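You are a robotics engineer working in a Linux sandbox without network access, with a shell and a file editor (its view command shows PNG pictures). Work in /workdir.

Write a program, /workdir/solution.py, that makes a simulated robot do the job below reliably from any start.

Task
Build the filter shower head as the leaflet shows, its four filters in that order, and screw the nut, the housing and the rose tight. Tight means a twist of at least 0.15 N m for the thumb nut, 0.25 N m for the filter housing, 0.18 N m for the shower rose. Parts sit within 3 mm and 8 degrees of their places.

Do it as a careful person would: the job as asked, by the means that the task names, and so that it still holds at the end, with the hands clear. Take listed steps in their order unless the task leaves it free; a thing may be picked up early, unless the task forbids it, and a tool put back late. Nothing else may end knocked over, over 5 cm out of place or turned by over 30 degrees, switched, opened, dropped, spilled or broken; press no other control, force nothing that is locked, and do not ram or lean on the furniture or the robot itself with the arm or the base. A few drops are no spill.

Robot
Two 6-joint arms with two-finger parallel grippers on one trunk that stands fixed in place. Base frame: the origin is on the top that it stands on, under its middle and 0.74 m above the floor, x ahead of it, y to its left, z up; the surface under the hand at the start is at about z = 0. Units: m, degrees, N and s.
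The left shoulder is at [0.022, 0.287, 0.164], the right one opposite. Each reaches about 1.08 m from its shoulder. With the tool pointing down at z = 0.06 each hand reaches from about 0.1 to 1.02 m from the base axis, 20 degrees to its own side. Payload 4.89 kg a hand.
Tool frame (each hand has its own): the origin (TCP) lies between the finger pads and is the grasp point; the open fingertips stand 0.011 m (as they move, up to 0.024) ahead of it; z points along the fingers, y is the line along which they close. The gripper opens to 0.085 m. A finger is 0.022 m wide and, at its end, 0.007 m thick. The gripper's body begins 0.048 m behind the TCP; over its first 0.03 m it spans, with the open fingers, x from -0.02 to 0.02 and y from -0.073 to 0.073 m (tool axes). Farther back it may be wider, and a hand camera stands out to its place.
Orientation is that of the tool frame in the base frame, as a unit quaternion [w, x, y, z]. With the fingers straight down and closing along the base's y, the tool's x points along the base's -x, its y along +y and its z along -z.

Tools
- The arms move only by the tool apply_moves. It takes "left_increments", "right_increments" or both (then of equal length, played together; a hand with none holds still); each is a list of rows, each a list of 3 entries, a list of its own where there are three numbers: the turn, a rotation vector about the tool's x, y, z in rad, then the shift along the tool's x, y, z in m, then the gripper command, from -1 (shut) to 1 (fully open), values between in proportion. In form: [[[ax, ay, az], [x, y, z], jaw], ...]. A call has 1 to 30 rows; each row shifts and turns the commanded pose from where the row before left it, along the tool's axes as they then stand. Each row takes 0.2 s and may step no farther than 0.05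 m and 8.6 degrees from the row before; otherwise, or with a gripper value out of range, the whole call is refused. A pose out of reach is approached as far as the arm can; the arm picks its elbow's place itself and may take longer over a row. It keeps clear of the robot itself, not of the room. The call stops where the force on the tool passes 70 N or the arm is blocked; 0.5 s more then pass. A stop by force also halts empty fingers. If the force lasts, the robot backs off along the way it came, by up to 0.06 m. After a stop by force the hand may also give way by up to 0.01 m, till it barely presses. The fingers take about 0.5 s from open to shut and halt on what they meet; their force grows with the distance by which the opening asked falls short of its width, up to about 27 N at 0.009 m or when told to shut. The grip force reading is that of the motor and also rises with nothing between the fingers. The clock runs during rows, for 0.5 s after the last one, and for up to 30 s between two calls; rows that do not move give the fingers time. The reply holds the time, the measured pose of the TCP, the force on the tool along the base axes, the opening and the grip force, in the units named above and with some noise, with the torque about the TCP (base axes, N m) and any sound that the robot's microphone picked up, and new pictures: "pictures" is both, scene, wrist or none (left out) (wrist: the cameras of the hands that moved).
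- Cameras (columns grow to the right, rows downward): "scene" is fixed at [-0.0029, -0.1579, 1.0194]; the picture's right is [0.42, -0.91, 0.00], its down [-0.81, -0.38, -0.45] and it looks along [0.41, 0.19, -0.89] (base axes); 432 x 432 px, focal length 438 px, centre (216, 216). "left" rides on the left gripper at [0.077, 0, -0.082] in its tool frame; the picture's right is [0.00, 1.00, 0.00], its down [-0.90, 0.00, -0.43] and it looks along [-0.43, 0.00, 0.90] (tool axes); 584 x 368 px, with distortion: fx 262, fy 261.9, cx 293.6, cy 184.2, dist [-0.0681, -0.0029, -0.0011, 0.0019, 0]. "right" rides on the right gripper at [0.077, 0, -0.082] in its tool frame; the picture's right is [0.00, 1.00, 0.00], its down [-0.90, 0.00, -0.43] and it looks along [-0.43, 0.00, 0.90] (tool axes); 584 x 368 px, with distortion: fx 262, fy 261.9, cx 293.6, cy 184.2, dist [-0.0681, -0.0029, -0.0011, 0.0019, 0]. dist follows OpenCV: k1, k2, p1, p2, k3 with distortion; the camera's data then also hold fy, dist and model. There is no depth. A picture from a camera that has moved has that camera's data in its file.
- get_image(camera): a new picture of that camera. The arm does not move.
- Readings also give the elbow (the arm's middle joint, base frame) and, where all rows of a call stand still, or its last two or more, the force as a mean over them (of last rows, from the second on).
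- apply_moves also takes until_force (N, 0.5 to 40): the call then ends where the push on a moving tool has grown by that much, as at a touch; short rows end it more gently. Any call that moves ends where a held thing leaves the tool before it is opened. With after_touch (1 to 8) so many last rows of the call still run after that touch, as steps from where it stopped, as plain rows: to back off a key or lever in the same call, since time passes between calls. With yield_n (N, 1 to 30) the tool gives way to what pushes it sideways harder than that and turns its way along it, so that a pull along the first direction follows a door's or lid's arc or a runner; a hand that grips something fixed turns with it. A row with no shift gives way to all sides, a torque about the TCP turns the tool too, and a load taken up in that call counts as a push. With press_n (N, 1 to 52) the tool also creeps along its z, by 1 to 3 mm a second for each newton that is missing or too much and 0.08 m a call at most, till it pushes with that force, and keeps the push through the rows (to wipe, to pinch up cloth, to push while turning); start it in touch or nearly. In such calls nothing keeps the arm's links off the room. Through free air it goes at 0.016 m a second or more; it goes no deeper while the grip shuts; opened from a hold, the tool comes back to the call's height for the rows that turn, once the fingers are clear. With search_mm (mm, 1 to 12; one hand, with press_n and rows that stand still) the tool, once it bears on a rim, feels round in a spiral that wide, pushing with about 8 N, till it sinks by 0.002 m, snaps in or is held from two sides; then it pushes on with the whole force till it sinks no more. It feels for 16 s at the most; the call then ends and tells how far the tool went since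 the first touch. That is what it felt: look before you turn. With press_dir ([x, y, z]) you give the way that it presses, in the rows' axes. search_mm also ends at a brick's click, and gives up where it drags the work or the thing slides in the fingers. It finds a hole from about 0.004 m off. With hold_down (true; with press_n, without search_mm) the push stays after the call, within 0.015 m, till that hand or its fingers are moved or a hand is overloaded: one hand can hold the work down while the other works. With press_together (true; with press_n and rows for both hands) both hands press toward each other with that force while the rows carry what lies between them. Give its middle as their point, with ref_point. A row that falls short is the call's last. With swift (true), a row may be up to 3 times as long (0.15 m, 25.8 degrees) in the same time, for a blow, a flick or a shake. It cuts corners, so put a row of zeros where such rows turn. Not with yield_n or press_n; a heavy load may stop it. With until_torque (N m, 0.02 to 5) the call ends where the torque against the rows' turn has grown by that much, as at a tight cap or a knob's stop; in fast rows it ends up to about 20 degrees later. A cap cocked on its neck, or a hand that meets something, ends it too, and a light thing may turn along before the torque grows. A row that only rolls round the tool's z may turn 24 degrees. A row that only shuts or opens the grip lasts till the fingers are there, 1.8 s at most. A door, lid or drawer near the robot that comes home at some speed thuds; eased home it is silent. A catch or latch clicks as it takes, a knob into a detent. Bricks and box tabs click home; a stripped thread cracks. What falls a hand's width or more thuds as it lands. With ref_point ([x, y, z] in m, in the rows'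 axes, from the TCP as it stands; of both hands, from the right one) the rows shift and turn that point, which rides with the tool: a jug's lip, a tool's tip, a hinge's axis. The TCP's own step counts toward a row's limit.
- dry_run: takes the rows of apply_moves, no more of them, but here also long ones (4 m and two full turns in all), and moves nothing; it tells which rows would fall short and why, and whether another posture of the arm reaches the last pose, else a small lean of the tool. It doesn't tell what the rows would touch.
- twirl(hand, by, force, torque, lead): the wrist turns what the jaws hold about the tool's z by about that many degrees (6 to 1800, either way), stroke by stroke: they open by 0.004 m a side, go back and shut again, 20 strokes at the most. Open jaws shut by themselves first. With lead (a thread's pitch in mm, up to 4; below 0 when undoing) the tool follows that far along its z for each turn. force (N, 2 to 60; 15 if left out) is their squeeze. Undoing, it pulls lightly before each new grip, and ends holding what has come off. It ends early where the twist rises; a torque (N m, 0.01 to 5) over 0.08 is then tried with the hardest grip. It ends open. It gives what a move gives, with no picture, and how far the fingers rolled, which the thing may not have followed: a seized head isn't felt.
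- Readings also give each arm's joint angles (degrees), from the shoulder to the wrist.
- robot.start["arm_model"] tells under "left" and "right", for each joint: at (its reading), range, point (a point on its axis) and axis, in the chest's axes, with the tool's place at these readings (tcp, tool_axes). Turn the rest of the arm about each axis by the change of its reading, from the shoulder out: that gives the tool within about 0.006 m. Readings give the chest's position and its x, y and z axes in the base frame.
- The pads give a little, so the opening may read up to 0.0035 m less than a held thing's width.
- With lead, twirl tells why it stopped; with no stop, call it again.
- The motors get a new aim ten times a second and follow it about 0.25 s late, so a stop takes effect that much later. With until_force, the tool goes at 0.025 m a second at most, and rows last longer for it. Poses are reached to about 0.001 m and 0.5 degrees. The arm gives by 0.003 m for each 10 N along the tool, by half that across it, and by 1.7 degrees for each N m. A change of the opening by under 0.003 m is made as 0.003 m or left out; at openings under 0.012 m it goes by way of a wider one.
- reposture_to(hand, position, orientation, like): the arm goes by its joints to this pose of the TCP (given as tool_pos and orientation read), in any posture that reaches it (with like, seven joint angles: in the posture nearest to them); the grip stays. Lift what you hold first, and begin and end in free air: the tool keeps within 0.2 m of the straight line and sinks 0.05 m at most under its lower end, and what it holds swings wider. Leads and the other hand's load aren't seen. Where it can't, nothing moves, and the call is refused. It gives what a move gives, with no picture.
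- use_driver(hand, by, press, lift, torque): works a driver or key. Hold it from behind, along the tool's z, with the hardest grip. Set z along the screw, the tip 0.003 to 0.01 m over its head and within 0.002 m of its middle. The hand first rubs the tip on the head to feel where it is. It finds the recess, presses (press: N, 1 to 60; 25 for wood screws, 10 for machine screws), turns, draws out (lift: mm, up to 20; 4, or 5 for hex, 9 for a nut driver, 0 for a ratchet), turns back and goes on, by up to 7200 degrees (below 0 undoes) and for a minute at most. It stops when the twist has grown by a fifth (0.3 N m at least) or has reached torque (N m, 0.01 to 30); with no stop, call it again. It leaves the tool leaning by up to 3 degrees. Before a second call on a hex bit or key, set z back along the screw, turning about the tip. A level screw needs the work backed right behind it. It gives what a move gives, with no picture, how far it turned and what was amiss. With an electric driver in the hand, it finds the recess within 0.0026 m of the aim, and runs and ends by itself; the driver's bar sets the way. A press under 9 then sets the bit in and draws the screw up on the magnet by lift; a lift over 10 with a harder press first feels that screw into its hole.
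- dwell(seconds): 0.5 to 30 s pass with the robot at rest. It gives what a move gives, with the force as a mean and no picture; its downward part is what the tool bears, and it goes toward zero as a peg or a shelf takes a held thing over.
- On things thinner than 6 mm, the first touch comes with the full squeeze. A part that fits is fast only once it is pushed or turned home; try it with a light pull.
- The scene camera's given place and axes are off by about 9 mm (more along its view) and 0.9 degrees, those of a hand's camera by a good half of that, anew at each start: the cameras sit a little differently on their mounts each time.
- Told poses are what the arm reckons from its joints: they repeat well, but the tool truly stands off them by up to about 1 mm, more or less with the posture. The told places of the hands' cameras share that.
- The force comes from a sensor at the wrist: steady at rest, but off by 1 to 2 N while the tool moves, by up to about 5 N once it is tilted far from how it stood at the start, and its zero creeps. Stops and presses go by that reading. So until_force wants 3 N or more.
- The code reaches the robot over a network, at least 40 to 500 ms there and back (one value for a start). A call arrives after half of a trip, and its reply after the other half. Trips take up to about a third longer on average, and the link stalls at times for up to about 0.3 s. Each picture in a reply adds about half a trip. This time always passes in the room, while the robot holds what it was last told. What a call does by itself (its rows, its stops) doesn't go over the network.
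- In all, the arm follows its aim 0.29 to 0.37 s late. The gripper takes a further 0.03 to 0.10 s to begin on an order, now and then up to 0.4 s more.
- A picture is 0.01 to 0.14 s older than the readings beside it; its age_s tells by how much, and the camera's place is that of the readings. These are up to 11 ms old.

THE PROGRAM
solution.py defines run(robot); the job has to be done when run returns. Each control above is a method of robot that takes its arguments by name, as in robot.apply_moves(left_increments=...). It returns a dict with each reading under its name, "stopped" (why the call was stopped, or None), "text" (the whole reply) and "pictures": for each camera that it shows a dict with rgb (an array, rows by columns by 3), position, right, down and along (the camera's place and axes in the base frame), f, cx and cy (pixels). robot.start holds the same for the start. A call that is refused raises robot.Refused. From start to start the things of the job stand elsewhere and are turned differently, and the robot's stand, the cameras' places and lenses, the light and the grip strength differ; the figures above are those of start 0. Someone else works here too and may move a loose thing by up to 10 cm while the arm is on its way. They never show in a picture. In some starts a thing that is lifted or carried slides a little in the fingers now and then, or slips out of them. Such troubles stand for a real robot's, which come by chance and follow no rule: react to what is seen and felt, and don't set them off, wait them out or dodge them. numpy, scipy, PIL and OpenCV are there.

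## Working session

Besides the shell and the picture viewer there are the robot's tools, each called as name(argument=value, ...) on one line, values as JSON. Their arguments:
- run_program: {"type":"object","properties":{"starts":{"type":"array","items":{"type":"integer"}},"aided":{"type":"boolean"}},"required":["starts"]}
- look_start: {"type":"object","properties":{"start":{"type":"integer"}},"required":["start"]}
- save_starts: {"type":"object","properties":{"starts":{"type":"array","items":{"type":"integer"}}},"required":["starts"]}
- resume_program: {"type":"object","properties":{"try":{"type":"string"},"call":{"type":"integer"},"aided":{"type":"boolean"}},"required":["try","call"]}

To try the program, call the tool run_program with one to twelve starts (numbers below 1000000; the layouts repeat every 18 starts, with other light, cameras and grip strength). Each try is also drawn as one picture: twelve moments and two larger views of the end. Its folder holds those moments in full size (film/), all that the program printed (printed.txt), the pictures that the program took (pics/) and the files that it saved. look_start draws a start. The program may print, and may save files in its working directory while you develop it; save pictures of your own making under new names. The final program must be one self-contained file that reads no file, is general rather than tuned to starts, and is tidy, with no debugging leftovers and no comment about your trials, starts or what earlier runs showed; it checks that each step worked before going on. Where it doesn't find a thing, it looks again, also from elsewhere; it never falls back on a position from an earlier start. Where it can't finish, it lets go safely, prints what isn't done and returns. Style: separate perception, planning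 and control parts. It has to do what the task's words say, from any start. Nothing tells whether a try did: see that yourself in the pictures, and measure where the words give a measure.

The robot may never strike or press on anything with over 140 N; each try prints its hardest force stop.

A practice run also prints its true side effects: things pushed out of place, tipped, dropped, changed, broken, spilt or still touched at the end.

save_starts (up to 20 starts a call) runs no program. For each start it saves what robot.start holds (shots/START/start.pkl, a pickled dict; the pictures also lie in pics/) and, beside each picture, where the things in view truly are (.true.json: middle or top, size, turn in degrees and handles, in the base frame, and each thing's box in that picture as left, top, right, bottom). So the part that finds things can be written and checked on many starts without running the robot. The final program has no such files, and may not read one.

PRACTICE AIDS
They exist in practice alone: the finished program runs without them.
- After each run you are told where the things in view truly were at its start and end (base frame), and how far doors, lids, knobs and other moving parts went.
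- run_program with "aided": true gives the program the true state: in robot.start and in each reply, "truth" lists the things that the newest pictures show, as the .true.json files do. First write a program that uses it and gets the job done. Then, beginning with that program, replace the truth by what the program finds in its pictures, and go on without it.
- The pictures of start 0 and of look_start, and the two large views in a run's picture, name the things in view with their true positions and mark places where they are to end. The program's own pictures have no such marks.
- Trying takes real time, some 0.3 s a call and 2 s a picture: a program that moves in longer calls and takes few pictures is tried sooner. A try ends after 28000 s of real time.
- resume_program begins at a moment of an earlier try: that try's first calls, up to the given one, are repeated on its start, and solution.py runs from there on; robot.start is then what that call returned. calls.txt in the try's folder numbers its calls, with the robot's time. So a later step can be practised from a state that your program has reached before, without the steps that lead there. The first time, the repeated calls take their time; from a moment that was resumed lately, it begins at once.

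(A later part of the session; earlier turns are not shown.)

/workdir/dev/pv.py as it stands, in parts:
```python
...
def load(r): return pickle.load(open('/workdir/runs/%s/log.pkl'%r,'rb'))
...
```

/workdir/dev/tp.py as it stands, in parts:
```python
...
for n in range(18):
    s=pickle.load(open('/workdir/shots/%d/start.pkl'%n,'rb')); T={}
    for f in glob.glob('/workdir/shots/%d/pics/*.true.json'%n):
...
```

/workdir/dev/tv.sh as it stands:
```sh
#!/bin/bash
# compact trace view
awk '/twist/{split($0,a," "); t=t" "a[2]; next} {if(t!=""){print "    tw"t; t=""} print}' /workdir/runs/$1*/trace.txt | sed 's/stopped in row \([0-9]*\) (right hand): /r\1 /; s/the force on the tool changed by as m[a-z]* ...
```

run_program(starts=[272,273,277,278,279,283], aided=true)

```text
start 272: the program ran to its end; ended at 1041 s after 512 calls; force stops 0; side effects: none; picture: runs/035_start272/film.png
truly, at the start (base frame, m): sealing ring middle [0.245, 0.13, 0.023], turned -90.0 degrees; strainer middle [0.354, 0.109, 0.016], turned -19.0 degrees; fleece filter middle [0.261, 0.214, 0.02], turned -61.0 degrees; zinc filter middle [0.378, 0.012, 0.02], turned 10.0 degrees; carbon filter middle [0.39, 0.219, 0.02], turned -21.0 degrees; ceramic filter middle [0.417, 0.309, 0.02], turned -161.0 degrees; washer middle [0.245, -0.225, 0.023], turned -90.0 degrees; thumb nut middle [0.277, -0.133, 0.018], turned -77.0 degrees; filter housing middle [0.434, 0.111, 0.039], turned -152.0 degrees; shower rose middle [0.437, -0.235, 0.033], turned -4.0 degrees; shower head leaflet middle [0.593, 0.009, 0.133], turned -90.0 degrees; shower parts board middle [0.325, -0.01, 0.012], turned -90.0 degrees; filter base middle [0.275, -0.01, 0.088], turned -90.0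 degrees
truly, at the end (base frame, m): sealing ring middle [0.276, -0.012, 0.07], turned -108.0 degrees; strainer middle [0.277, -0.012, 0.084], turned -42.0 degrees; fleece filter middle [0.276, -0.011, 0.096], turned -81.0 degrees; zinc filter middle [0.277, -0.012, 0.112], turned -78.0 degrees; carbon filter middle [0.277, -0.012, 0.128], turned -44.0 degrees; ceramic filter middle [0.278, -0.012, 0.144], turned 177.0 degrees; washer middle [0.276, -0.012, 0.175], turned -111.0 degrees; thumb nut middle [0.277, -0.012, 0.157], turned -107.0 degrees; filter housing middle [0.277, -0.012, 0.129], turned -80.0 degrees; shower rose middle [0.277, -0.012, 0.198], turned -27.0 degrees; filter base middle [0.277, -0.012, 0.088], turned -92.0 degrees; shower head leaflet middle [0.593, 0.009, 0.133], turned -90.0 degrees; shower parts board middle [0.325, -0.01, 0.012], turned -90.0 degrees
The shower head is built and tight.
calls 512 pics 68 t1041 cpu61

start 273: the program ran to its end; ended at 1604 s after 651 calls; force stops 0; side effects: none; picture: runs/035_start273/film.png
truly, at the start (base frame, m): sealing ring middle [0.295, 0.08, 0.023], turned -90.0 degrees; strainer middle [0.479, -0.092, 0.016], turned 161.0 degrees; fleece filter middle [0.446, 0.242, 0.02], turned 155.0 degrees; zinc filter middle [0.491, 0.076, 0.02], turned 71.0 degrees; carbon filter middle [0.354, 0.231, 0.02], turned -169.0 degrees; ceramic filter middle [0.381, 0.167, 0.02], turned -60.0 degrees; washer middle [0.295, -0.275, 0.023], turned -90.0 degrees; thumb nut middle [0.344, -0.355, 0.018], turned 94.0 degrees; filter housing middle [0.402, -0.192, 0.039], turned -153.0 degrees; shower rose middle [0.428, -0.418, 0.023], turned -66.0 degrees; shower head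 leaflet middle [0.632, -0.054, 0.133], turned -89.0 degrees; shower parts board middle [0.375, -0.06, 0.012], turned -90.0 degrees; filter base middle [0.325, -0.06, 0.088], turned -90.0 degrees
truly, at the end (base frame, m): sealing ring middle [0.324, -0.062, 0.07], turned -120.0 degrees; strainer middle [0.325, -0.062, 0.084], turned 128.0 degrees; fleece filter middle [0.325, -0.062, 0.096], turned 122.0 degrees; zinc filter middle [0.325, -0.062, 0.112], turned 37.0 degrees; carbon filter middle [0.325, -0.062, 0.128], turned 153.0 degrees; ceramic filter middle [0.324, -0.062, 0.144], turned -94.0 degrees; washer middle [0.325, -0.062, 0.175], turned -106.0 degrees; filter housing middle [0.325, -0.062, 0.129], turned -115.0 degrees; shower rose middle [0.428, -0.418, 0.023], turned -66.0 degrees; filter base middle [0.325, -0.062, 0.088], turned -101.0 degrees; shower parts board middle [0.375, -0.06, 0.012], turned -90.0 degrees; shower head leaflet middle [0.632, -0.054, 0.133], turned -89.0 degrees
er rose: the arm was stopped: stopped in row 8 (right hand): the arm was blocked (forearm on something outside); the commanded pose is now the measured one
shower rose: the arm was stopped: stopped in row 8 (right hand): the arm was blocked (forearm on something outside); the commanded pose is now the measured one
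shower rose: the arm was stopped: stopped in row 8 (right hand): the arm was blocked (forearm on something outside); the commanded pose is now the measured one
shower rose: the arm was stopped: stopped in row 8 (right hand): the arm was blocked (forearm on something outside); the commanded pose is now the measured one
shower rose: the arm was stopped: stopped in row 8 (right hand): the arm was blocked (forearm on something outside); the commanded pose is now the measured one
shower rose: the arm was stopped: stopped in row 8 (right hand): the arm was blocked (forearm on something outside); the commanded pose is now the measured one
shower rose: the arm was stopped: stopped in row 8 (right hand): the arm was blocked (forearm on something outside); the commanded pose is now the measured one
shower rose: the arm was stopped: stopped in row 8 (right hand): the arm was blocked (forearm on something outside); the commanded pose is now the measured one
shower rose: the arm was stopped: stopped in row 8 (right hand): the arm was blocked (forearm on something outside); the commanded pose is now the measured one
shower rose: the arm was stopped: stopped in row 8 (right hand): the arm was blocked (forearm on something outside); the commanded pose is now the measured one
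shower rose: the arm was stopped: stopped in row 8 (right hand): the arm was blocked (forearm on something outside); the commanded pose is now the measured one
shower rose: the arm was stopped: stopped in row 8 (right hand): the arm was blocked (forearm on something outside); the commanded pose is now the measured one
shower rose: the arm was stopped: stopped in row 8 (right hand): the arm was blocked (forearm on something outside); the commanded pose is now the measured one
shower rose: the arm was stopped: stopped in row 8 (right hand): the arm was blocked (forearm on something outside); the commanded pose is now the measured one
shower rose: the arm was stopped: stopped in row 8 (right hand): the arm was blocked (forearm on something outside); the commanded pose is now the measured one
Stopped: the shower rose could not be built in
Not built in: shower rose
calls 651 pics 137 t1604 cpu70

start 277: the program ran to its end; ended at 1272 s after 545 calls; force stops 0; side effects: none; picture: runs/035_start277/film.png
truly, at the start (base frame, m): sealing ring middle [0.295, 0.08, 0.023], turned -90.0 degrees; strainer middle [0.442, -0.076, 0.016], turned -78.0 degrees; fleece filter middle [0.36, 0.2, 0.02], turned -123.0 degrees; zinc filter middle [0.48, 0.137, 0.02], turned 50.0 degrees; carbon filter middle [0.295, 0.175, 0.02], turned -90.0 degrees; ceramic filter middle [0.471, 0.234, 0.02], turned 99.0 degrees; filter housing middle [0.47, -0.176, 0.039], turned -174.0 degrees; shower rose middle [0.374, -0.293, 0.033], turned 29.0 degrees; shower head leaflet middle [0.64, -0.06, 0.133], turned -90.0 degrees; shower parts board middle [0.375, -0.06, 0.012], turned -90.0 degrees; filter base middle [0.325, -0.06, 0.088], turned -90.0 degrees
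truly, at the end (base frame, m): sealing ring middle [0.323, -0.064, 0.07], turned -111.0 degrees; strainer middle [0.323, -0.064, 0.084], turned -109.0 degrees; fleece filter middle [0.322, -0.064, 0.096], turned -144.0 degrees; zinc filter middle [0.323, -0.065, 0.112], turned 28.0 degrees; carbon filter middle [0.323, -0.064, 0.128], turned -115.0 degrees; ceramic filter middle [0.323, -0.064, 0.144], turned 71.0 degrees; washer middle [0.324, -0.063, 0.175], turned 119.0 degrees; filter housing middle [0.323, -0.064, 0.129], turned -67.0 degrees; shower rose middle [0.323, -0.064, 0.198], turned 4.0 degrees; filter base middle [0.323, -0.064, 0.088], turned -95.0 degrees; shower parts board middle [0.374, -0.06, 0.012], turned -90.0 degrees; shower head leaflet middle [0.64, -0.06, 0.133], turned -90.0 degrees
thumb nut: something is in the fingers' way
The shower head is built and tight.
calls 545 pics 78 t1272 cpu62

start 278: the program ran to its end; ended at 1302 s after 614 calls; force stops 0; side effects: none; picture: runs/035_start278/film.png
truly, at the start (base frame, m): sealing ring middle [0.295, 0.08, 0.023], turned -90.0 degrees; strainer middle [0.461, -0.076, 0.016], turned -53.0 degrees; fleece filter middle [0.424, 0.228, 0.02], turned 162.0 degrees; zinc filter middle [0.459, 0.105, 0.02], turned -171.0 degrees; carbon filter middle [0.314, 0.151, 0.02], turned 125.0 degrees; ceramic filter middle [0.51, 0.217, 0.018], turned -163.0 degrees; washer middle [0.295, -0.275, 0.023], turned -90.0 degrees; thumb nut middle [0.481, -0.342, 0.018], turned -96.0 degrees; filter housing middle [0.455, -0.186, 0.039], turned -178.0 degrees; shower rose middle [0.376, -0.394, 0.033], turned -64.0 degrees; shower head leaflet middle [0.641, -0.109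, 0.133], turned -88.0 degrees; filter base middle [0.325, -0.06, 0.088], turned -90.0 degrees; shower parts board middle [0.375, -0.06, 0.012], turned -90.0 degrees
truly, at the end (base frame, m): sealing ring middle [0.323, -0.062, 0.07], turned -118.0 degrees; strainer middle [0.324, -0.063, 0.084], turned -84.0 degrees; fleece filter middle [0.324, -0.062, 0.096], turned 126.0 degrees; zinc filter middle [0.324, -0.062, 0.112], turned 154.0 degrees; carbon filter middle [0.324, -0.062, 0.128], turned 69.0 degrees; ceramic filter middle [0.324, -0.062, 0.144], turned -29.0 degrees; washer middle [0.324, -0.062, 0.175], turned -114.0 degrees; thumb nut middle [0.324, -0.062, 0.157], turned -178.0 degrees; filter housing middle [0.324, -0.062, 0.129], turned -131.0 degrees; shower rose middle [0.324, -0.062, 0.198], turned -120.0 degrees; filter base middle [0.324, -0.062, 0.088], turned -99.0 degrees; shower head leaflet middle [0.642, -0.104, 0.133], turned -93.0 degrees; shower parts board middle [0.375, -0.06, 0.012], turned -90.0 degrees
strainer: it left the fingers
ceramic filter: the arm did not reach its aim
thumb nut: the fingers did not close on it
The shower head is built and tight.
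calls 614 pics 89 t1302 cpu71

start 279: the program ran to its end; ended at 1546 s after 661 calls; force stops 0; side effects: none; picture: runs/035_start279/film.png
truly, at the start (base frame, m): sealing ring middle [0.245, 0.08, 0.023], turned -90.0 degrees; strainer middle [0.308, 0.15, 0.016], turned 123.0 degrees; fleece filter middle [0.467, 0.235, 0.015], turned 158.0 degrees; zinc filter middle [0.309, -0.205, 0.02], turned 25.0 degrees; carbon filter middle [0.358, 0.249, 0.02], turned -13.0 degrees; ceramic filter middle [0.41, 0.165, 0.02], turned -90.0 degrees; washer middle [0.245, -0.275, 0.023], turned -90.0 degrees; thumb nut middle [0.244, -0.164, 0.018], turned -113.0 degrees; filter housing middle [0.394, -0.177, 0.039], turned 15.0 degrees; shower rose middle [0.393, -0.311, 0.033], turned 83.0 degrees; shower head leaflet middle [0.597, -0.124, 0.133], turned -91.0 degrees; shower parts board middle [0.325, -0.06, 0.012], turned -90.0 degrees; filter base middle [0.275, -0.06, 0.088], turned -90.0 degrees
truly, at the end (base frame, m): sealing ring middle [0.272, -0.06, 0.07], turned -109.0 degrees; strainer middle [0.272, -0.06, 0.084], turned 101.0 degrees; fleece filter middle [0.273, -0.059, 0.096], turned 129.0 degrees; zinc filter middle [0.273, -0.06, 0.112], turned -20.0 degrees; carbon filter middle [0.273, -0.06, 0.128], turned -37.0 degrees; ceramic filter middle [0.273, -0.06, 0.144], turned -105.0 degrees; washer middle [0.272, -0.059, 0.175], turned -114.0 degrees; thumb nut middle [0.273, -0.06, 0.157], turned -146.0 degrees; filter housing middle [0.273, -0.06, 0.129], turned -56.0 degrees; shower rose middle [0.273, -0.06, 0.198], turned 51.0 degrees; shower head leaflet middle [0.597, -0.124, 0.133], turned -91.0 degrees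; filter base middle [0.273, -0.06, 0.088], turned -92.0 degrees; shower parts board middle [0.325, -0.06, 0.012], turned -90.0 degrees
fleece filter: the arm was stopped: stopped in row 10 (right hand): the arm was blocked; the commanded pose is now the measured one
fleece filter: the arm was stopped: stopped in row 10 (right hand): the arm was blocked; the commanded pose is now the measured one
fleece filter: the arm did not reach its aim
ceramic filter: it left the fingers
filter housing: it left the fingers
The shower head is built and tight.
calls 661 pics 98 t1546 cpu76

start 283: the program ran to its end; ended at 551 s after 221 calls; force stops 0; side effects: none; picture: runs/035_start283/film.png
truly, at the start (base frame, m): sealing ring middle [0.245, 0.08, 0.023], turned -90.0 degrees; strainer middle [0.394, -0.069, 0.016], turned -56.0 degrees; fleece filter middle [0.461, 0.248, 0.018], turned 145.0 degrees; zinc filter middle [0.402, 0.004, 0.02], turned 84.0 degrees; carbon filter middle [0.296, 0.185, 0.02], turned -4.0 degrees; ceramic filter middle [0.379, 0.165, 0.02], turned 22.0 degrees; thumb nut middle [0.272, -0.175, 0.018], turned 167.0 degrees; filter housing middle [0.434, -0.25, 0.039], turned -175.0 degrees; shower rose middle [0.318, -0.394, 0.033], turned 115.0 degrees; shower head leaflet middle [0.595, -0.053, 0.133], turned -91.0 degrees; shower parts board middle [0.325, -0.06, 0.012], turned -90.0 degrees; filter base middle [0.275, -0.06, 0.088], turned -90.0 degrees
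truly, at the end (base frame, m): sealing ring middle [0.275, -0.06, 0.07], turned -110.0 degrees; strainer middle [0.275, -0.06, 0.084], turned -50.0 degrees; fleece filter middle [0.461, 0.248, 0.018], turned 145.0 degrees; zinc filter middle [0.402, 0.004, 0.02], turned 84.0 degrees; carbon filter middle [0.296, 0.185, 0.02], turned -4.0 degrees; ceramic filter middle [0.379, 0.165, 0.02], turned 22.0 degrees; washer middle [0.245, -0.275, 0.023], turned -90.0 degrees; thumb nut middle [0.272, -0.175, 0.018], turned 167.0 degrees; filter housing middle [0.421, -0.247, 0.039], turned 165.0 degrees; shower rose middle [0.318, -0.394, 0.033], turned 115.0 degrees; shower head leaflet middle [0.595, -0.053, 0.133], turned -91.0 degrees; filter base middle [0.275, -0.06, 0.088], turned -90.0 degrees; shower parts board middle [0.325, -0.06, 0.012], turned -90.0 degrees
fleece filter: the arm was stopped: stopped in row 11 (right hand): the arm was blocked; the commanded pose is now the measured one
fleece filter: the arm was stopped: stopped in row 2 (right hand): the arm was blocked (forearm on something outside); the commanded pose is now the measured one
fleece filter: the arm was stopped: stopped in row 11 (right hand): the arm was blocked; the commanded pose is now the measured one
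fleece filter: the arm was stopped: stopped in row 2 (right hand): the arm was blocked (forearm on something outside); the commanded pose is now the measured one
fleece filter: the arm did not reach its aim
fleece filter: the arm was stopped: stopped in row 11 (right hand): the arm was blocked; the commanded pose is now the measured one
fleece filter: the arm was stopped: stopped in row 2 (right hand): the arm was blocked (forearm on something outside); the commanded pose is now the measured one
fleece filter: the arm was stopped: stopped in row 11 (right hand): the arm was blocked; the commanded pose is now the measured one
fleece filter: the arm was stopped: stopped in row 2 (right hand): the arm was blocked (forearm on something outside); the commanded pose is now the measured one
fleece filter: the arm did not reach its aim
fleece filter: the arm was stopped: stopped in row 11 (right hand): the arm was blocked; the commanded pose is now the measured one
fleece filter: the arm was stopped: stopped in row 3 (right hand): the arm was blocked (forearm on something outside); the commanded pose is now the measured one
fleece filter: the arm was stopped: stopped in row 2 (right hand): the arm was blocked; the commanded pose is now the measured one
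fleece filter: the arm was stopped: stopped in row 11 (right hand): the arm was blocked; the commanded pose is now the measured one
fleece filter: the arm was stopped: stopped in row 11 (right hand): the arm was blocked; the commanded pose is now the measured one
fleece filter: the arm was stopped: stopped in row 2 (right hand): the arm was blocked; the commanded pose is now the measured one
Stopped: the fleece filter could not be built in
Not built in: fleece filter, zinc filter, carbon filter, ceramic filter, thumb nut, filter housing, washer, shower rose
calls 221 pics 54 t551 cpu52
```

```bash
cd /workdir && dev/tv.sh 035_start283 150 | awk '/^pick.*fleece/{p=1} p' | head -30; echo; dev/tv.sh 035_start273 150 | awk '/^pick.*rose/{p=1} p' | head -12; echo;  dev/tv.sh 035_start279 150 | awk '/^pick.*fleece/{p=1} /^pick.*zinc/{p=0} p' ; echo;  dev/tv.sh 035_start278 150 | awk '/^pick.*ceramic/{p=1} /^screw/{p=0} p'; dev/tv.sh 035_start277 150 | awk '/^pick.*nut/{p=1} /^pick.*hous/{p=0} p'
```

```text
pick #105 t278 fleece filter
    stop#109 {} r11 the arm was blocked; the commanded pos [500.8 250.3 167.0] [-0.9, 0.4, 1.6] [-0.09, -0.24, 0.04] {'the right forearm leant on some
  !! pick #109 the arm was stopped: r11 the arm was blocked; the commanded pose is now the measured one
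survey #109 t289 fleece filter
    stop#111 {} r2 the arm was blocked (forearm on somethi [499.9 251.6 169.1] [-0.8, 0.1, 1.3] [-0.04, -0.22, 0.02] {'the right forearm leant on some
  !! survey #111 the arm was stopped: r2 the arm was blocked (forearm on something outside); the commanded pose is now the measured one
survey #111 t292 fleece filter
  inspect L27 None T[461.0 248.0 18.0] t33 base [274.8 -59.9 12.0] t0 m0.39 T[275.0 -60.0 88.0] t0
  found [460.2 249.5 18.1] t34 m0.67 T[461.0 248.0 18.0] t33
pick #122 t318 fleece filter
    stop#126 {} r11 the arm was blocked; the commanded pos [500.7 250.7 165.7] [-0.9, 0.1, 1.7] [-0.04, -0.25, 0.01] {'the right forearm leant on some
  !! pick #126 the arm was stopped: r11 the arm was blocked; the commanded pose is now the measured one
survey #126 t329 fleece filter
    stop#128 {} r2 the arm was blocked (forearm on somethi [500.8 250.9 167.0] [-0.8, -0.5, 1.6] [0.02, -0.23, -0.01] {'the right forearm leant on som
  !! survey #128 the arm was stopped: r2 the arm was blocked (forearm on something outside); the commanded pose is now the measured one
survey #128 t333 fleece filter
  !! survey #131 the arm did not reach its aim
survey #131 t341 fleece filter
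  inspect L32 None T[461.0 248.0 18.0] t33 base [274.9 -60.0 12.0] t0 m0.39 T[275.0 -60.0 88.0] t0
  found [460.2 249.2 18.5] t33 m0.66 T[461.0 248.0 18.0] t33
pick #142 t364 fleece filter
    stop#146 {} r11 the arm was blocked; the commanded pos [501.0 249.4 165.8] [-1.0, 0.7, 1.2] [-0.14, -0.24, 0.06] {'the right forearm leant on some
  !! pick #146 the arm was stopped: r11 the arm was blocked; the commanded pose is now the measured one
survey #146 t374 fleece filter
    stop#148 {} r2 the arm was blocked (forearm on somethi [501.0 250.3 167.1] [-0.5, 0.2, 1.2] [-0.06, -0.16, 0.02] {'the right forearm leant on some
  !! survey #148 the arm was stopped: r2 the arm was blocked (forearm on something outside); the commanded pose is now the measured one
survey #148 t377 fleece filter
  inspect L37 None T[461.0 248.0 18.0] t33 base [274.8 -60.2 12.0] t0 m0.40 T[275.0 -60.0 88.0] t0
  found [460.2 249.6 17.5] t32 m0.68 T[461.0 248.0 18.0] t33
pick #159 t404 fleece filter

pick #435 t1063 shower rose
    stop#439 {} r8 the arm was blocked (forearm on somethi [428.5 -451.8 174.3] [1.0, -0.3, 0.2] [0.07, 0.13, 0.03] {'the right forearm leant on somet
  !! pick #439 the arm was stopped: r8 the arm was blocked (forearm on something outside); the commanded pose is now the measured one
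survey #439 t1075 shower rose
  inspect L65 None T[428.0 -418.0 23.0] t63 base [323.6 -60.0 12.0] t0 m0.38 T[325.0 -62.0 88.0] t0
  found [427.4 -418.7 22.9] t63 m0.27 T[428.0 -418.0 23.0] t63
pick #449 t1098 shower rose
    stop#453 {} r8 the arm was blocked (forearm on somethi [429.3 -451.0 172.5] [0.6, -0.2, 0.1] [0.06, 0.08, 0.03] {'the right forearm leant on somet
  !! pick #453 the arm was stopped: r8 the arm was blocked (forearm on something outside); the commanded pose is now the measured one
survey #453 t1110 shower rose
  inspect L70 None T[428.0 -418.0 23.0] t63 base [323.8 -59.9 12.0] t0 m0.41 T[325.0 -62.0 88.0] t0
  found [427.3 -418.2 22.9] t63 m0.28 T[428.0 -418.0 23.0] t63

pick #155 t384 fleece filter
    stop#159 {} r10 the arm was blocked; the commanded pos [507.5 239.5 167.1] [-0.2, 1.5, -0.7] [-0.21, 0.03, 0.11] {'the right forearm leant on some
  !! pick #159 the arm was stopped: r10 the arm was blocked; the commanded pose is now the measured one
survey #159 t394 fleece filter
    stop#160 {} r1 the arm was blocked (forearm on somethi [507.1 240.4 167.2] [0.3, 1.4, -0.9] [-0.21, 0.09, 0.11] {'the right forearm leant on somet
  inspect L32 None T[468.0 235.0 15.0] t24 base [275.7 -59.5 12.0] t0 m0.35 T[275.0 -60.0 88.0] t0
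  found [467.0 235.9 16.5] t25 m0.70 T[468.0 235.0 15.0] t24
pick #170 t420 fleece filter
    stop#174 {} r10 the arm was blocked; the commanded pos [494.3 239.2 167.5] [-0.3, 0.9, -0.6] [-0.14, 0.01, 0.1] {'the right forearm leant on somet
  !! pick #174 the arm was stopped: r10 the arm was blocked; the commanded pose is now the measured one
survey #174 t431 fleece filter
  !! survey #177 the arm did not reach its aim
survey #177 t439 fleece filter
  inspect L37 None T[468.0 235.0 15.0] t24 base [275.7 -59.6 12.0] t0 m0.35 T[275.0 -60.0 88.0] t0
  found [467.0 236.2 16.2] t25 m0.70 T[468.0 235.0 15.0] t24
pick #188 t461 fleece filter
  approach L42 [467.5 236.2 14.9] t24 m0.70 T[468.0 235.0 15.0] t24 grip0 yaw0 lean20 open52 depth7.8
  hold L43 [0.3 1.1 15.4] lean-3.7 side-0.0 m0.45 T[0.7 -0.1 15.3] t24 w39.2 g25.3
put_on #211 t504
  hold L44 [1.5 1.2 15.4] lean-3.7 side-0.0 m0.57 T[0.7 0.5 15.1] t4 w39.2 g25.4
  base [274.8 -58.9 12.0] t0 m0.51 T[275.0 -60.0 88.0] t0
    stop#220 {'until_force': 5} r23 touch [274.2 -59.9 129.8] [1.1, -0.9, -0.3] [0.12, 0.08, 0.0] {'hardest press of base, trunk or arm so far': '40 N
    stop#221 {'press_n': 5, 'search_mm': 3} r2 it sank and bears again, or is held fro [274.6 -60.5 115.9] [0.7, -1.2, 1.0] [0.17, 0.15, 0.03] {'the r
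  lower True below entry 71.6 over seat 4.4 [ 0.7 -1.2  1. ]
  inspect L45 [275.2 -59.9 94.4] t0 m0.40 T[275.0 -60.0 96.0] t0 base [275.2 -59.9 12.0] t0 m0.38 T[275.0 -60.0 88.0] t0

pick #214 t449 ceramic filter
  approach L46 [509.9 218.4 18.9] t36 m0.56 T[510.0 217.0 18.0] t36 grip0 yaw-1 lean30 open52 depth8.0
  !! pick #224 the arm did not reach its aim
survey #224 t468 ceramic filter
  inspect L50 None T[510.0 217.0 18.0] t36 base [325.3 -60.4 12.0] t0 m0.43 T[325.0 -60.0 88.0] t0
  found [510.3 218.3 18.1] t40 m0.39 T[510.0 217.0 18.0] t36
pick #235 t492 ceramic filter
  approach L54 [509.9 218.1 18.3] t36 m0.60 T[510.0 217.0 18.0] t36 grip0 yaw180 lean-25 open52 depth8.0
  hold L55 [0.6 -0.9 16.0] lean11.1 side-0.0 m0.43 T[1.5 0.5 15.3] t36 w38.2 g16.2
put_on #255 t541
  hold L56 [5.4 1.3 16.0] lean11.1 side-0.0 m0.55 T[2.2 0.1 18.6] t14 w38.2 g15.4
  base [325.1 -58.7 12.0] t0 m0.51 T[325.0 -60.0 88.0] t0
    stop#263 {'until_force': 3} r5 touch [331.5 -64.1 188.7] [-1.0, 0.4, 1.0] [0.01, -0.03, 0.01] {'hardest press of base, trunk or arm so far': '59 N
    stop#264 {'press_n': 5, 'search_mm': 3} r2 it sank and bears again, or is held fro [329.7 -62.5 162.5] [-0.2, -0.6, 1.5] [0.07, -0.07, 0.0] {'the 
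  lower True below entry 24.2 over seat 3.8 [-0.2 -0.6  1.5]
  inspect L57 [325.1 -59.1 142.3] t0 m0.48 T[325.0 -60.0 144.0] t0 base [325.3 -59.9 12.0] t0 m0.46 T[325.0 -60.0 88.0] t0
pick #269 t572 thumb nut
  approach L59 [481.2 -340.7 17.5] t0 m0.71 T[481.0 -342.0 18.0] t0 grip0 yaw-11 lean0 open42 depth3.0
  !! pick #285 the fingers did not close on it
survey #285 t599 thumb nut
  inspect L63 None T[445.0 -300.0 18.0] t0 base [325.1 -60.2 12.0] t0 m0.42 T[325.0 -60.0 88.0] t0
  found [444.4 -299.6 17.5] t0 m0.56 T[445.0 -300.0 18.0] t0
pick #295 t619 thumb nut
  approach L65 [444.7 -299.1 17.5] t0 m0.70 T[445.0 -300.0 18.0] t0 grip0 yaw34 lean-10 open42 depth2.0
  hold L66 [-0.8 1.0 22.7] lean-9.9 side0.0 m0.33 T[-0.2 0.2 22.4] t0 w28.1 g26.1
put_on #311 t650
  hold L67 [0.2 1.0 22.7] lean-9.9 side0.0 m0.53 T[0.0 -0.1 22.2] t10 w28.1 g26.0
  base [324.6 -58.5 12.0] t0 m0.53 T[325.0 -60.0 88.0] t0
    stop#320 {'until_force': 3} r9 touch [320.9 -57.6 188.8] [0.0, 0.2, 0.6] [-0.03, -0.08, 0.0] {'hardest press of base, trunk or arm so far': '59 N'
  lower True below entry 3.1 over seat 8.9 [0.  0.2 0.6]
  inspect L68 [325.6 -59.8 164.9] t0 m0.60 T[325.0 -60.0 166.0] t0 base [324.8 -60.6 12.0] t0 m0.44 T[325.0 -60.0 88.0] t0
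pick #212 t487 thumb nut
  approach L44 [323.3 -367.8 17.5] t0 m0.64 T[324.0 -367.0 18.0] t0 grip0 yaw11 lean0 open42 depth3.0
    stop#221 {'until_force': 5} r10 touch [323.4 -367.6 75.7] [-0.3, 0.5, 1.3] [-0.03, -0.02, 0.0]
  !! pick #222 something is in the fingers' way
survey #222 t508 thumb nut
  inspect L48 None T? base [325.0 -61.6 12.0] t0 m0.36 T[325.0 -60.0 88.0] t0
  found [323.1 -367.7 17.5] t0 m0.22 T?
pick #233 t536 thumb nut
  approach L50 [323.5 -367.5 17.5] t0 m0.60 T[324.0 -367.0 18.0] t0 grip0 yaw-79 lean10 open42 depth2.0
  hold L51 [0.7 -0.8 22.5] lean9.8 side0.0 m0.43 T[0.8 -0.4 23.0] t0 w27.9 g23.5
put_on #250 t570
  hold L52 [0.9 -0.7 22.5] lean9.8 side0.0 m0.50 T[0.4 0.2 22.8] t10 w27.9 g23.4
  base [324.1 -60.7 12.0] t0 m0.45 T[325.0 -60.0 88.0] t0
    stop#256 {'until_force': 3} r8 touch [328.6 -62.1 188.8] [-0.2, 1.0, 0.6] [-0.05, 0.0, -0.02]
  lower True below entry 2.7 over seat 9.3 [-0.2  1.   0.6]
  inspect L53 [325.0 -61.4 165.5] t0 m0.59 T[325.0 -60.0 166.0] t0 base [325.0 -61.8 12.0] t0 m0.39 T[325.0 -60.0 88.0] t0
screw_down #261 t593 thumb nut
    tw -0.010 -0.010 -0.020 -0.010 0.000 -0.010 0.000 0.010
    stop#318 {'until_torque': 0.075} r3 torque [324.9 -62.0 177.1] [-0.5, 0.2, -0.1] [-0.02, 0.05, -0.07]
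  inspect L54 [324.5 -62.8 156.8] t0 m0.59 T[325.0 -62.0 157.0] t0 base [324.0 -63.7 12.0] t0 m0.36 T[325.0 -62.0 88.0] t0
```

View /workdir/runs/035_start283/film.png

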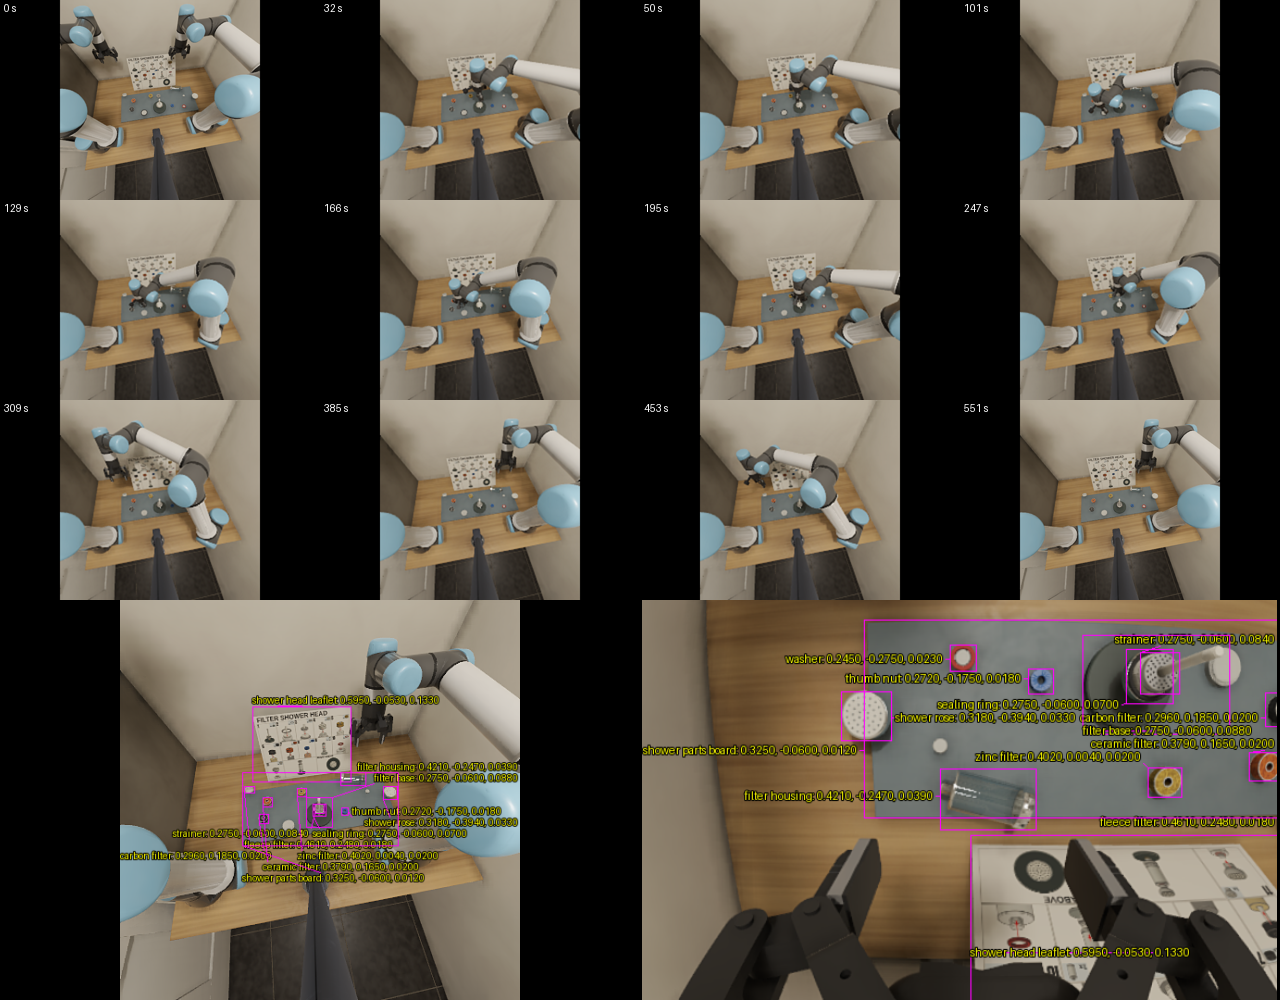

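```bash
cd /workdir && grep -h "leant\|hardest press" runs/035_*/trace.txt | sed 's/.*{\x27the right/the right/; s/.*{\x27hardest/hardest/' | sort | uniq -c | sort -rn | cut -c1-330 | head -20; grep -l "leant\|hardest press" runs/*/trace.txt; cat dev/kin0.py | head -60; python3 - <<'E'
import pickle,json
s=pickle.load(open('/workdir/shots/0/start.pkl','rb')) if __import__('os').path.exists('/workdir/shots/0/start.pkl') else None
import os; print(sorted(os.listdir('/workdir/shots'),key=int))
print(s.keys()); print(json.dumps(s['arm_model']['right']))
E
```

```text
     10 hardest press of base, trunk or arm so far': '59 N'}
      9 hardest press of base, trunk or arm so far': '40 N'}
      2 the right forearm leant on something, up to 44 N': '', 'hardest press of base, trunk or arm so far': '46 N'}
      1 the right tool went since the first touch': [0.0011, -0.0015, 0.0005], 'hardest press of base, trunk or arm so far': '59 N'}
      1 the right tool went since the first touch': [0.0005, -0.0001, 0.0], 'hardest press of base, trunk or arm so far': '40 N'}
      1 the right tool went since the first touch': [-0.0035, 0.0071, 0.0011], 'hardest press of base, trunk or arm so far': '59 N'}
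      1 the right tool went since the first touch': [-0.002, 0.0072, 0.0026], 'hardest press of base, trunk or arm so far': '59 N'}
      1 the right tool went since the first touch': [-0.0013, 0.0011, -0.0255], 'hardest press of base, trunk or arm so far': '59 N'}
      1 the right tool went since the first touch': [-0.0012, 0.0008, -0.0584], 'hardest press of base, trunk or arm so far': '40 N'}
      1 the right forearm leant on something, up to 46 N': '', 'hardest press of base, trunk or arm so far': '46 N'}
      1 the right forearm leant on something, up to 45 N': '', 'hardest press of base, trunk or arm so far': '35 N'}
      1 the right forearm leant on something, up to 42 N': '', 'hardest press of base, trunk or arm so far': '46 N'}
      1 the right forearm leant on something, up to 42 N': '', 'hardest press of base, trunk or arm so far': '42 N'}
      1 the right forearm leant on something, up to 42 N': '', 'hardest press of base, trunk or arm so far': '144 N'}
      1 the right forearm leant on something, up to 41 N': '', 'hardest press of base, trunk or arm so far': '42 N'}
      1 the right forearm leant on something, up to 41 N': '', 'hardest press of base, trunk or arm so far': '35 N'}
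      1 the right forearm leant on something, up to 41 N': '', 'hardest press of base, trunk or arm so far': '142 N'}
      1 the right forearm leant on something, up to 40 N': '', 'hardest press of base, trunk or arm so far': '46 N'}
      1 the right forearm leant on something, up to 40 N': '', 'hardest press of base, trunk or arm so far': '42 N'}
      1 the right forearm leant on something, up to 40 N': '', 'hardest press of base, trunk or arm so far': '35 N'}
runs/035_start273/trace.txt
runs/035_start278/trace.txt
runs/035_start279/trace.txt
runs/035_start283/trace.txt
import pickle,numpy as np
from scipy.spatial.transform import Rotation as Rot
exec(open('/workdir/dev/lib0.py').read())
class Kin:
    def __init__(s,start,side):
        m=start['arm_model'][side]; k=[i for i,r in enumerate(m['range']) if r[1]>r[0]]
        C=np.array(start['chest position'])
        s.k=k; s.at=np.array(m['at'])[k]; s.range=np.array(m['range'])[k]; s.pt=np.array(m['point'])[k]+C; s.ax=np.array(m['axis'])[k]
        s.tcp=np.array(m['tcp'])+C; s.R0=np.array(m['tool_axes']).T
    def fk(s,q):
        R=np.eye(3); t=np.zeros(3); P=[];A=[]
        for p,a,d in zip(s.pt,s.ax,np.radians(q-s.at)):
            P.append(R@p+t); A.append(R@a); Q=Rot.from_rotvec(a*d).as_matrix(); t=t+R@(p-Q@p); R=R@Q
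        return R@s.tcp+t,R@s.R0,np.array(P),np.array(A)
    def ik(s,p,R,q):
        q=np.array(q,float)
        for i in range(100):
            t,Q,P,A=s.fk(q); e=np.r_[p-t,0.2*Rot.from_matrix(R@Q.T).as_rotvec()]
            if np.linalg.norm(e)<1e-4: return q
            J=np.vstack([np.cross(A,t-P).T,0.2*A.T]); d=np.degrees(np.linalg.solve(J.T@J+1e-5*np.eye(6),J.T@e))
            q+=d*min(1,12/np.abs(d).max())
        return None
if __name__=='__main__':
    s=pickle.load(open('/workdir/shots/0/start.pkl','rb'))
    L=Kin(s,'left'); K=Kin(s,'right')
    def show(K,p,yaw,lean):
        q=K.at
        for f in np.linspace(0.1,1,10):
            q=K.ik(K.tcp+(np.array(p)-K.tcp)*f,Rz(yaw*f)@Ry(lean*f)@DOWN,q)
            if q is None: print(p,yaw,lean,'none'); return
        print(p,yaw,lean,q.round(0),K.fk(q)[2][2:].round(2).tolist())
    show(L,[0.5,0.29,0.85],0,-90); show(L,[0.4,0.29,0.65],0,0); show(L,[0.45,0.29,0.75],0,-45)
    for p in ([0.47,0.2,0.28],[0.42,0.31,0.04],[0.26,0.21,0.2],[0.2,0.1,0.04],[0.245,-0.225,0.04],[0.2,-0.3,0.04]): show(K,p,0,0)
    for y in (-60,-75,-90,-105,-120,-135): 
        for l in (90,65): show(K,[0.325,-0.06,0.135],y,l)
    for y in (-105,-120,-135): show(K,[0.275,-0.01,0.24],y,90)
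['0', '1', '2', '3', '4', '5', '6', '7', '8', '9', '10', '11', '12', '13', '14', '15', '16', '17']
dict_keys(['stopped', 'text', 'time', 'left_tool_pos', 'left_orientation', 'left_force', 'left_moment', 'left_opening', 'left_gripper_force', 'left_joint angles', 'left_elbow', 'right_tool_pos', 'right_orientation', 'right_force', 'right_moment', 'right_opening', 'right_gripper_force', 'right_joint angles', 'right_elbow', 'chest position', 'chest axes', 'pictures', 'arm_model'])
{"at": [2.12, -7.44, 0.0, 97.65, 90.18, 89.98, 2.15], "range": [[-170.0, 170.0], [-95.0, 112.0], [0.0, 0.0], [2.0, 164.0], [-66.0, 273.0], [-170.0, 170.0], [-175.0, 175.0]], "point": [[0.06, -0.42, 0.0], [0.0549, -0.2821, 0.0], [0.0549, -0.2821, 0.0], [0.0047, -0.415, 0.4215], [0.3965, -0.4005, 0.42], [0.3918, -0.2736, 0.42], [0.4916, -0.2699, 0.32]], "axis": [[0.0, 0.0, 1.0], [-0.037, 0.9993, 0.0], [0.0, 0.0, 0.0], [-0.037, 0.9993, 0.0], [0.037, -0.9993, 0.0], [-0.9993, -0.037, 0.0005], [-0.0005, 0.0003, -1.0]], "slides": [false, false, false, false, false, false, false], "tcp": [0.4916, -0.2699, 0.1779], "tool_axes": [[-1.0, 0.0006, 0.0005], [0.0006, 1.0, 0.0003], [-0.0005, 0.0003, -1.0]]}
```

View /workdir/runs/035_start273/film.png

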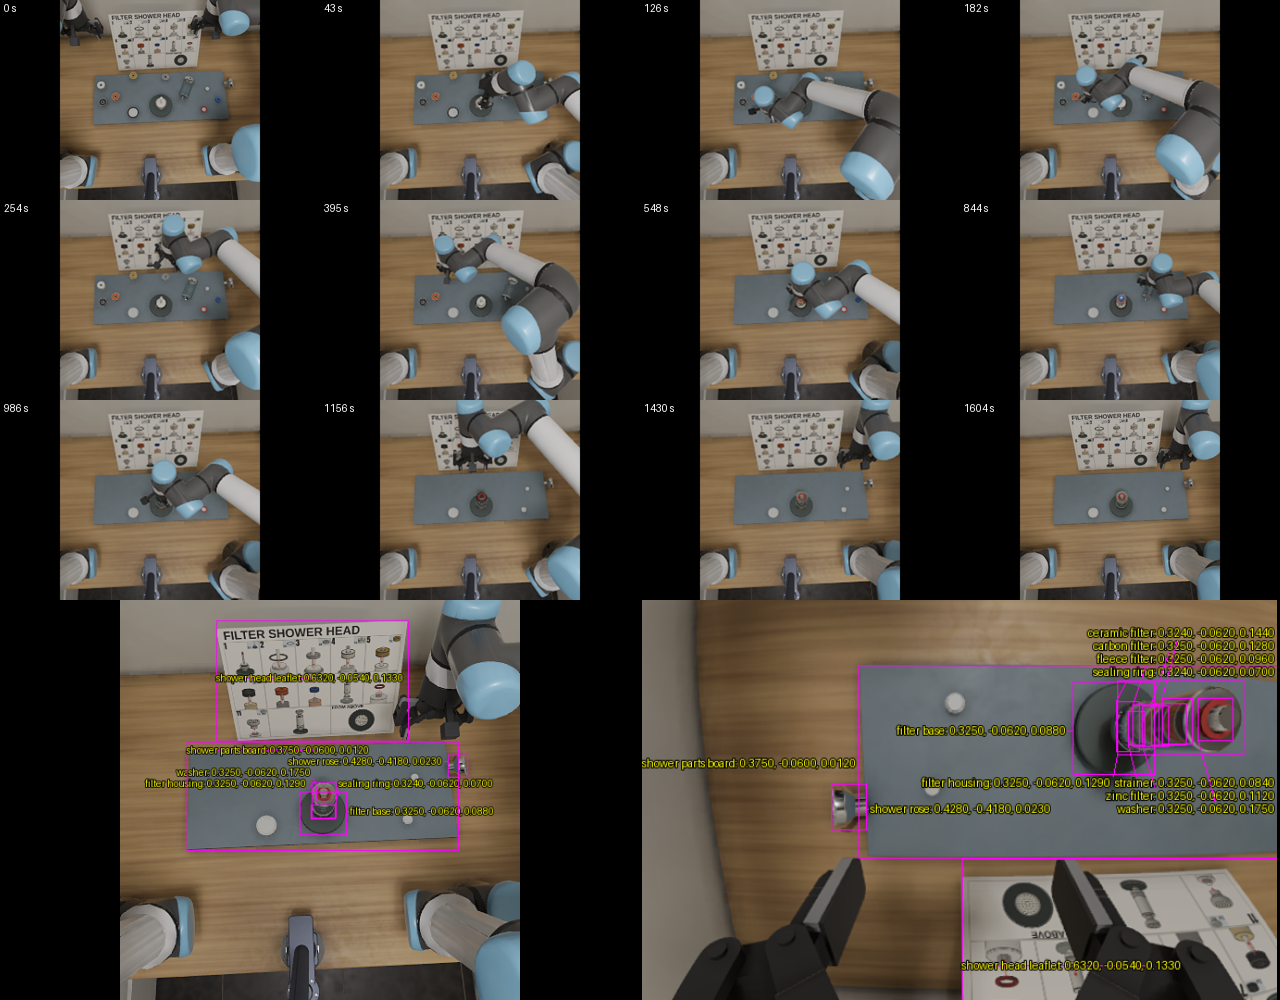

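```bash
cd /workdir && cat > dev/t22.py <<'E'
import pickle,cv2,numpy as np
ims=[]
for i in range(18):
    s=pickle.load(open('/workdir/shots/%d/start.pkl'%i,'rb')); P=s['pictures']['scene']; im=cv2.resize(np.array(P['rgb'])[:,:,::-1],(260,260),interpolation=cv2.INTER_AREA)
    cv2.putText(im,str(i),(3,14),0,0.5,(0,255,255),1); ims.append(im)
    print(i,np.round(P['position'],2),P['f'],np.array(P['rgb']).shape,s['left_tool_pos'],s['right_tool_pos'],s['chest position'])
cv2.imwrite('v/a.png',np.vstack([np.hstack(ims[k*6:k*6+6]) for k in range(3)]))
E
python3 dev/t22.py; grep -c "" runs/035_start273/trace.txt; grep -h "14[24] N" runs/035_*/trace.txt | cut -c1-200 | head -3; grep -l "14[24] N" runs/035_*/trace.txt
```

```text
0 [-0.   -0.16  1.02] 438.3 (432, 432, 3) [0.5426, 0.1436, 0.3718] [0.4916, -0.2699, 0.3418] [-0.0002, -0.0002, 0.1638]
1 [ 0.14 -0.04  1.01] 478.7 (432, 432, 3) [0.5091, 0.2354, 0.3148] [0.5391, -0.1538, 0.2912] [-0.0, -0.0, 0.1639]
2 [0.06 0.11 1.08] 408.5 (432, 432, 3) [0.5996, 0.3977, 0.3569] [0.5413, -0.1472, 0.2999] [0.0, 0.0, 0.164]
3 [ 0.   -0.02  1.01] 460.1 (432, 432, 3) [0.6303, 0.2287, 0.2687] [0.5851, -0.261, 0.2831] [-0.0, -0.0001, 0.1641]
4 [-0.08 -0.    0.84] 181.9 (432, 432, 3) [0.6358, 0.2447, 0.3047] [0.6139, -0.2181, 0.2998] [-0.0, 0.0001, 0.1642]
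5 [0.15 0.11 1.  ] 446.1 (432, 432, 3) [0.5145, 0.2251, 0.3162] [0.5548, -0.2456, 0.2975] [-0.0002, -0.0, 0.164]
6 [0.1  0.19 0.99] 478.7 (432, 432, 3) [0.6035, 0.2147, 0.3418] [0.5495, -0.2319, 0.3023] [0.0001, 0.0002, 0.1641]
7 [-0.01  0.13  1.31] 572.9 (432, 432, 3) [0.5246, 0.1989, 0.3672] [0.6358, -0.2232, 0.3004] [-0.0, -0.0001, 0.1641]
8 [-0.09 -0.02  0.84] 183.3 (432, 432, 3) [0.6439, 0.2328, 0.2701] [0.5722, -0.2249, 0.3353] [0.0001, -0.0, 0.1642]
9 [0.05 0.16 0.98] 344.5 (432, 432, 3) [0.4946, 0.2643, 0.3664] [0.5851, -0.1772, 0.2671] [-0.0, -0.0001, 0.1641]
10 [-0.06  0.12  0.98] 391.1 (432, 432, 3) [0.4887, 0.3477, 0.3479] [0.5537, -0.0895, 0.2703] [-0.0003, -0.0002, 0.164]
11 [-0.09 -0.02  0.84] 208.3 (432, 432, 3) [0.5888, 0.3027, 0.3589] [0.6503, -0.2208, 0.2933] [0.0001, -0.0, 0.164]
12 [-0.01 -0.16  1.  ] 461.0 (432, 432, 3) [0.5334, 0.1739, 0.2764] [0.5128, -0.2275, 0.3125] [-0.0, -0.0001, 0.1641]
13 [ 0.06 -0.13  1.05] 440.5 (432, 432, 3) [0.5415, 0.1471, 0.3654] [0.5577, -0.3251, 0.3338] [0.0001, -0.0001, 0.1641]
14 [0.05 0.39 0.86] 451.9 (432, 432, 3) [0.5114, 0.2311, 0.2756] [0.6526, -0.3276, 0.2776] [-0.0001, -0.0, 0.1641]
15 [0.12 0.14 1.02] 428.1 (432, 432, 3) [0.5774, 0.2846, 0.3027] [0.5469, -0.2587, 0.3156] [0.0001, -0.0, 0.164]
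16 [ 0.14 -0.13  1.01] 464.0 (432, 432, 3) [0.5663, 0.2517, 0.3427] [0.5154, -0.2226, 0.2892] [-0.0001, -0.0001, 0.1641]
17 [0.12 0.1  1.05] 404.7 (432, 432, 3) [0.5323, 0.3154, 0.3361] [0.5201, -0.2107, 0.3007] [-0.0001, 0.0001, 0.1641]
211
    stop#579 {} stopped in row 8 (right hand): the arm was blocked (forearm on somethi [429.9 -448.7 172.3] [0.2, -0.5, -0.1] [0.11, 0.03, 0.0] {'the right forearm leant on something, up to 155 N': ''
    stop#593 {} stopped in row 8 (right hand): the arm was blocked (forearm on somethi [431.3 -450.5 172.5] [0.3, -0.1, 0.1] [0.04, 0.04, 0.01] {'the right forearm leant on something, up to 41 N': '',
    stop#607 {} stopped in row 8 (right hand): the arm was blocked (forearm on somethi [430.1 -451.1 172.1] [0.2, -0.3, 0.1] [0.08, 0.02, 0.0] {'the right forearm leant on something, up to 38 N': '', 
runs/035_start273/trace.txt
```

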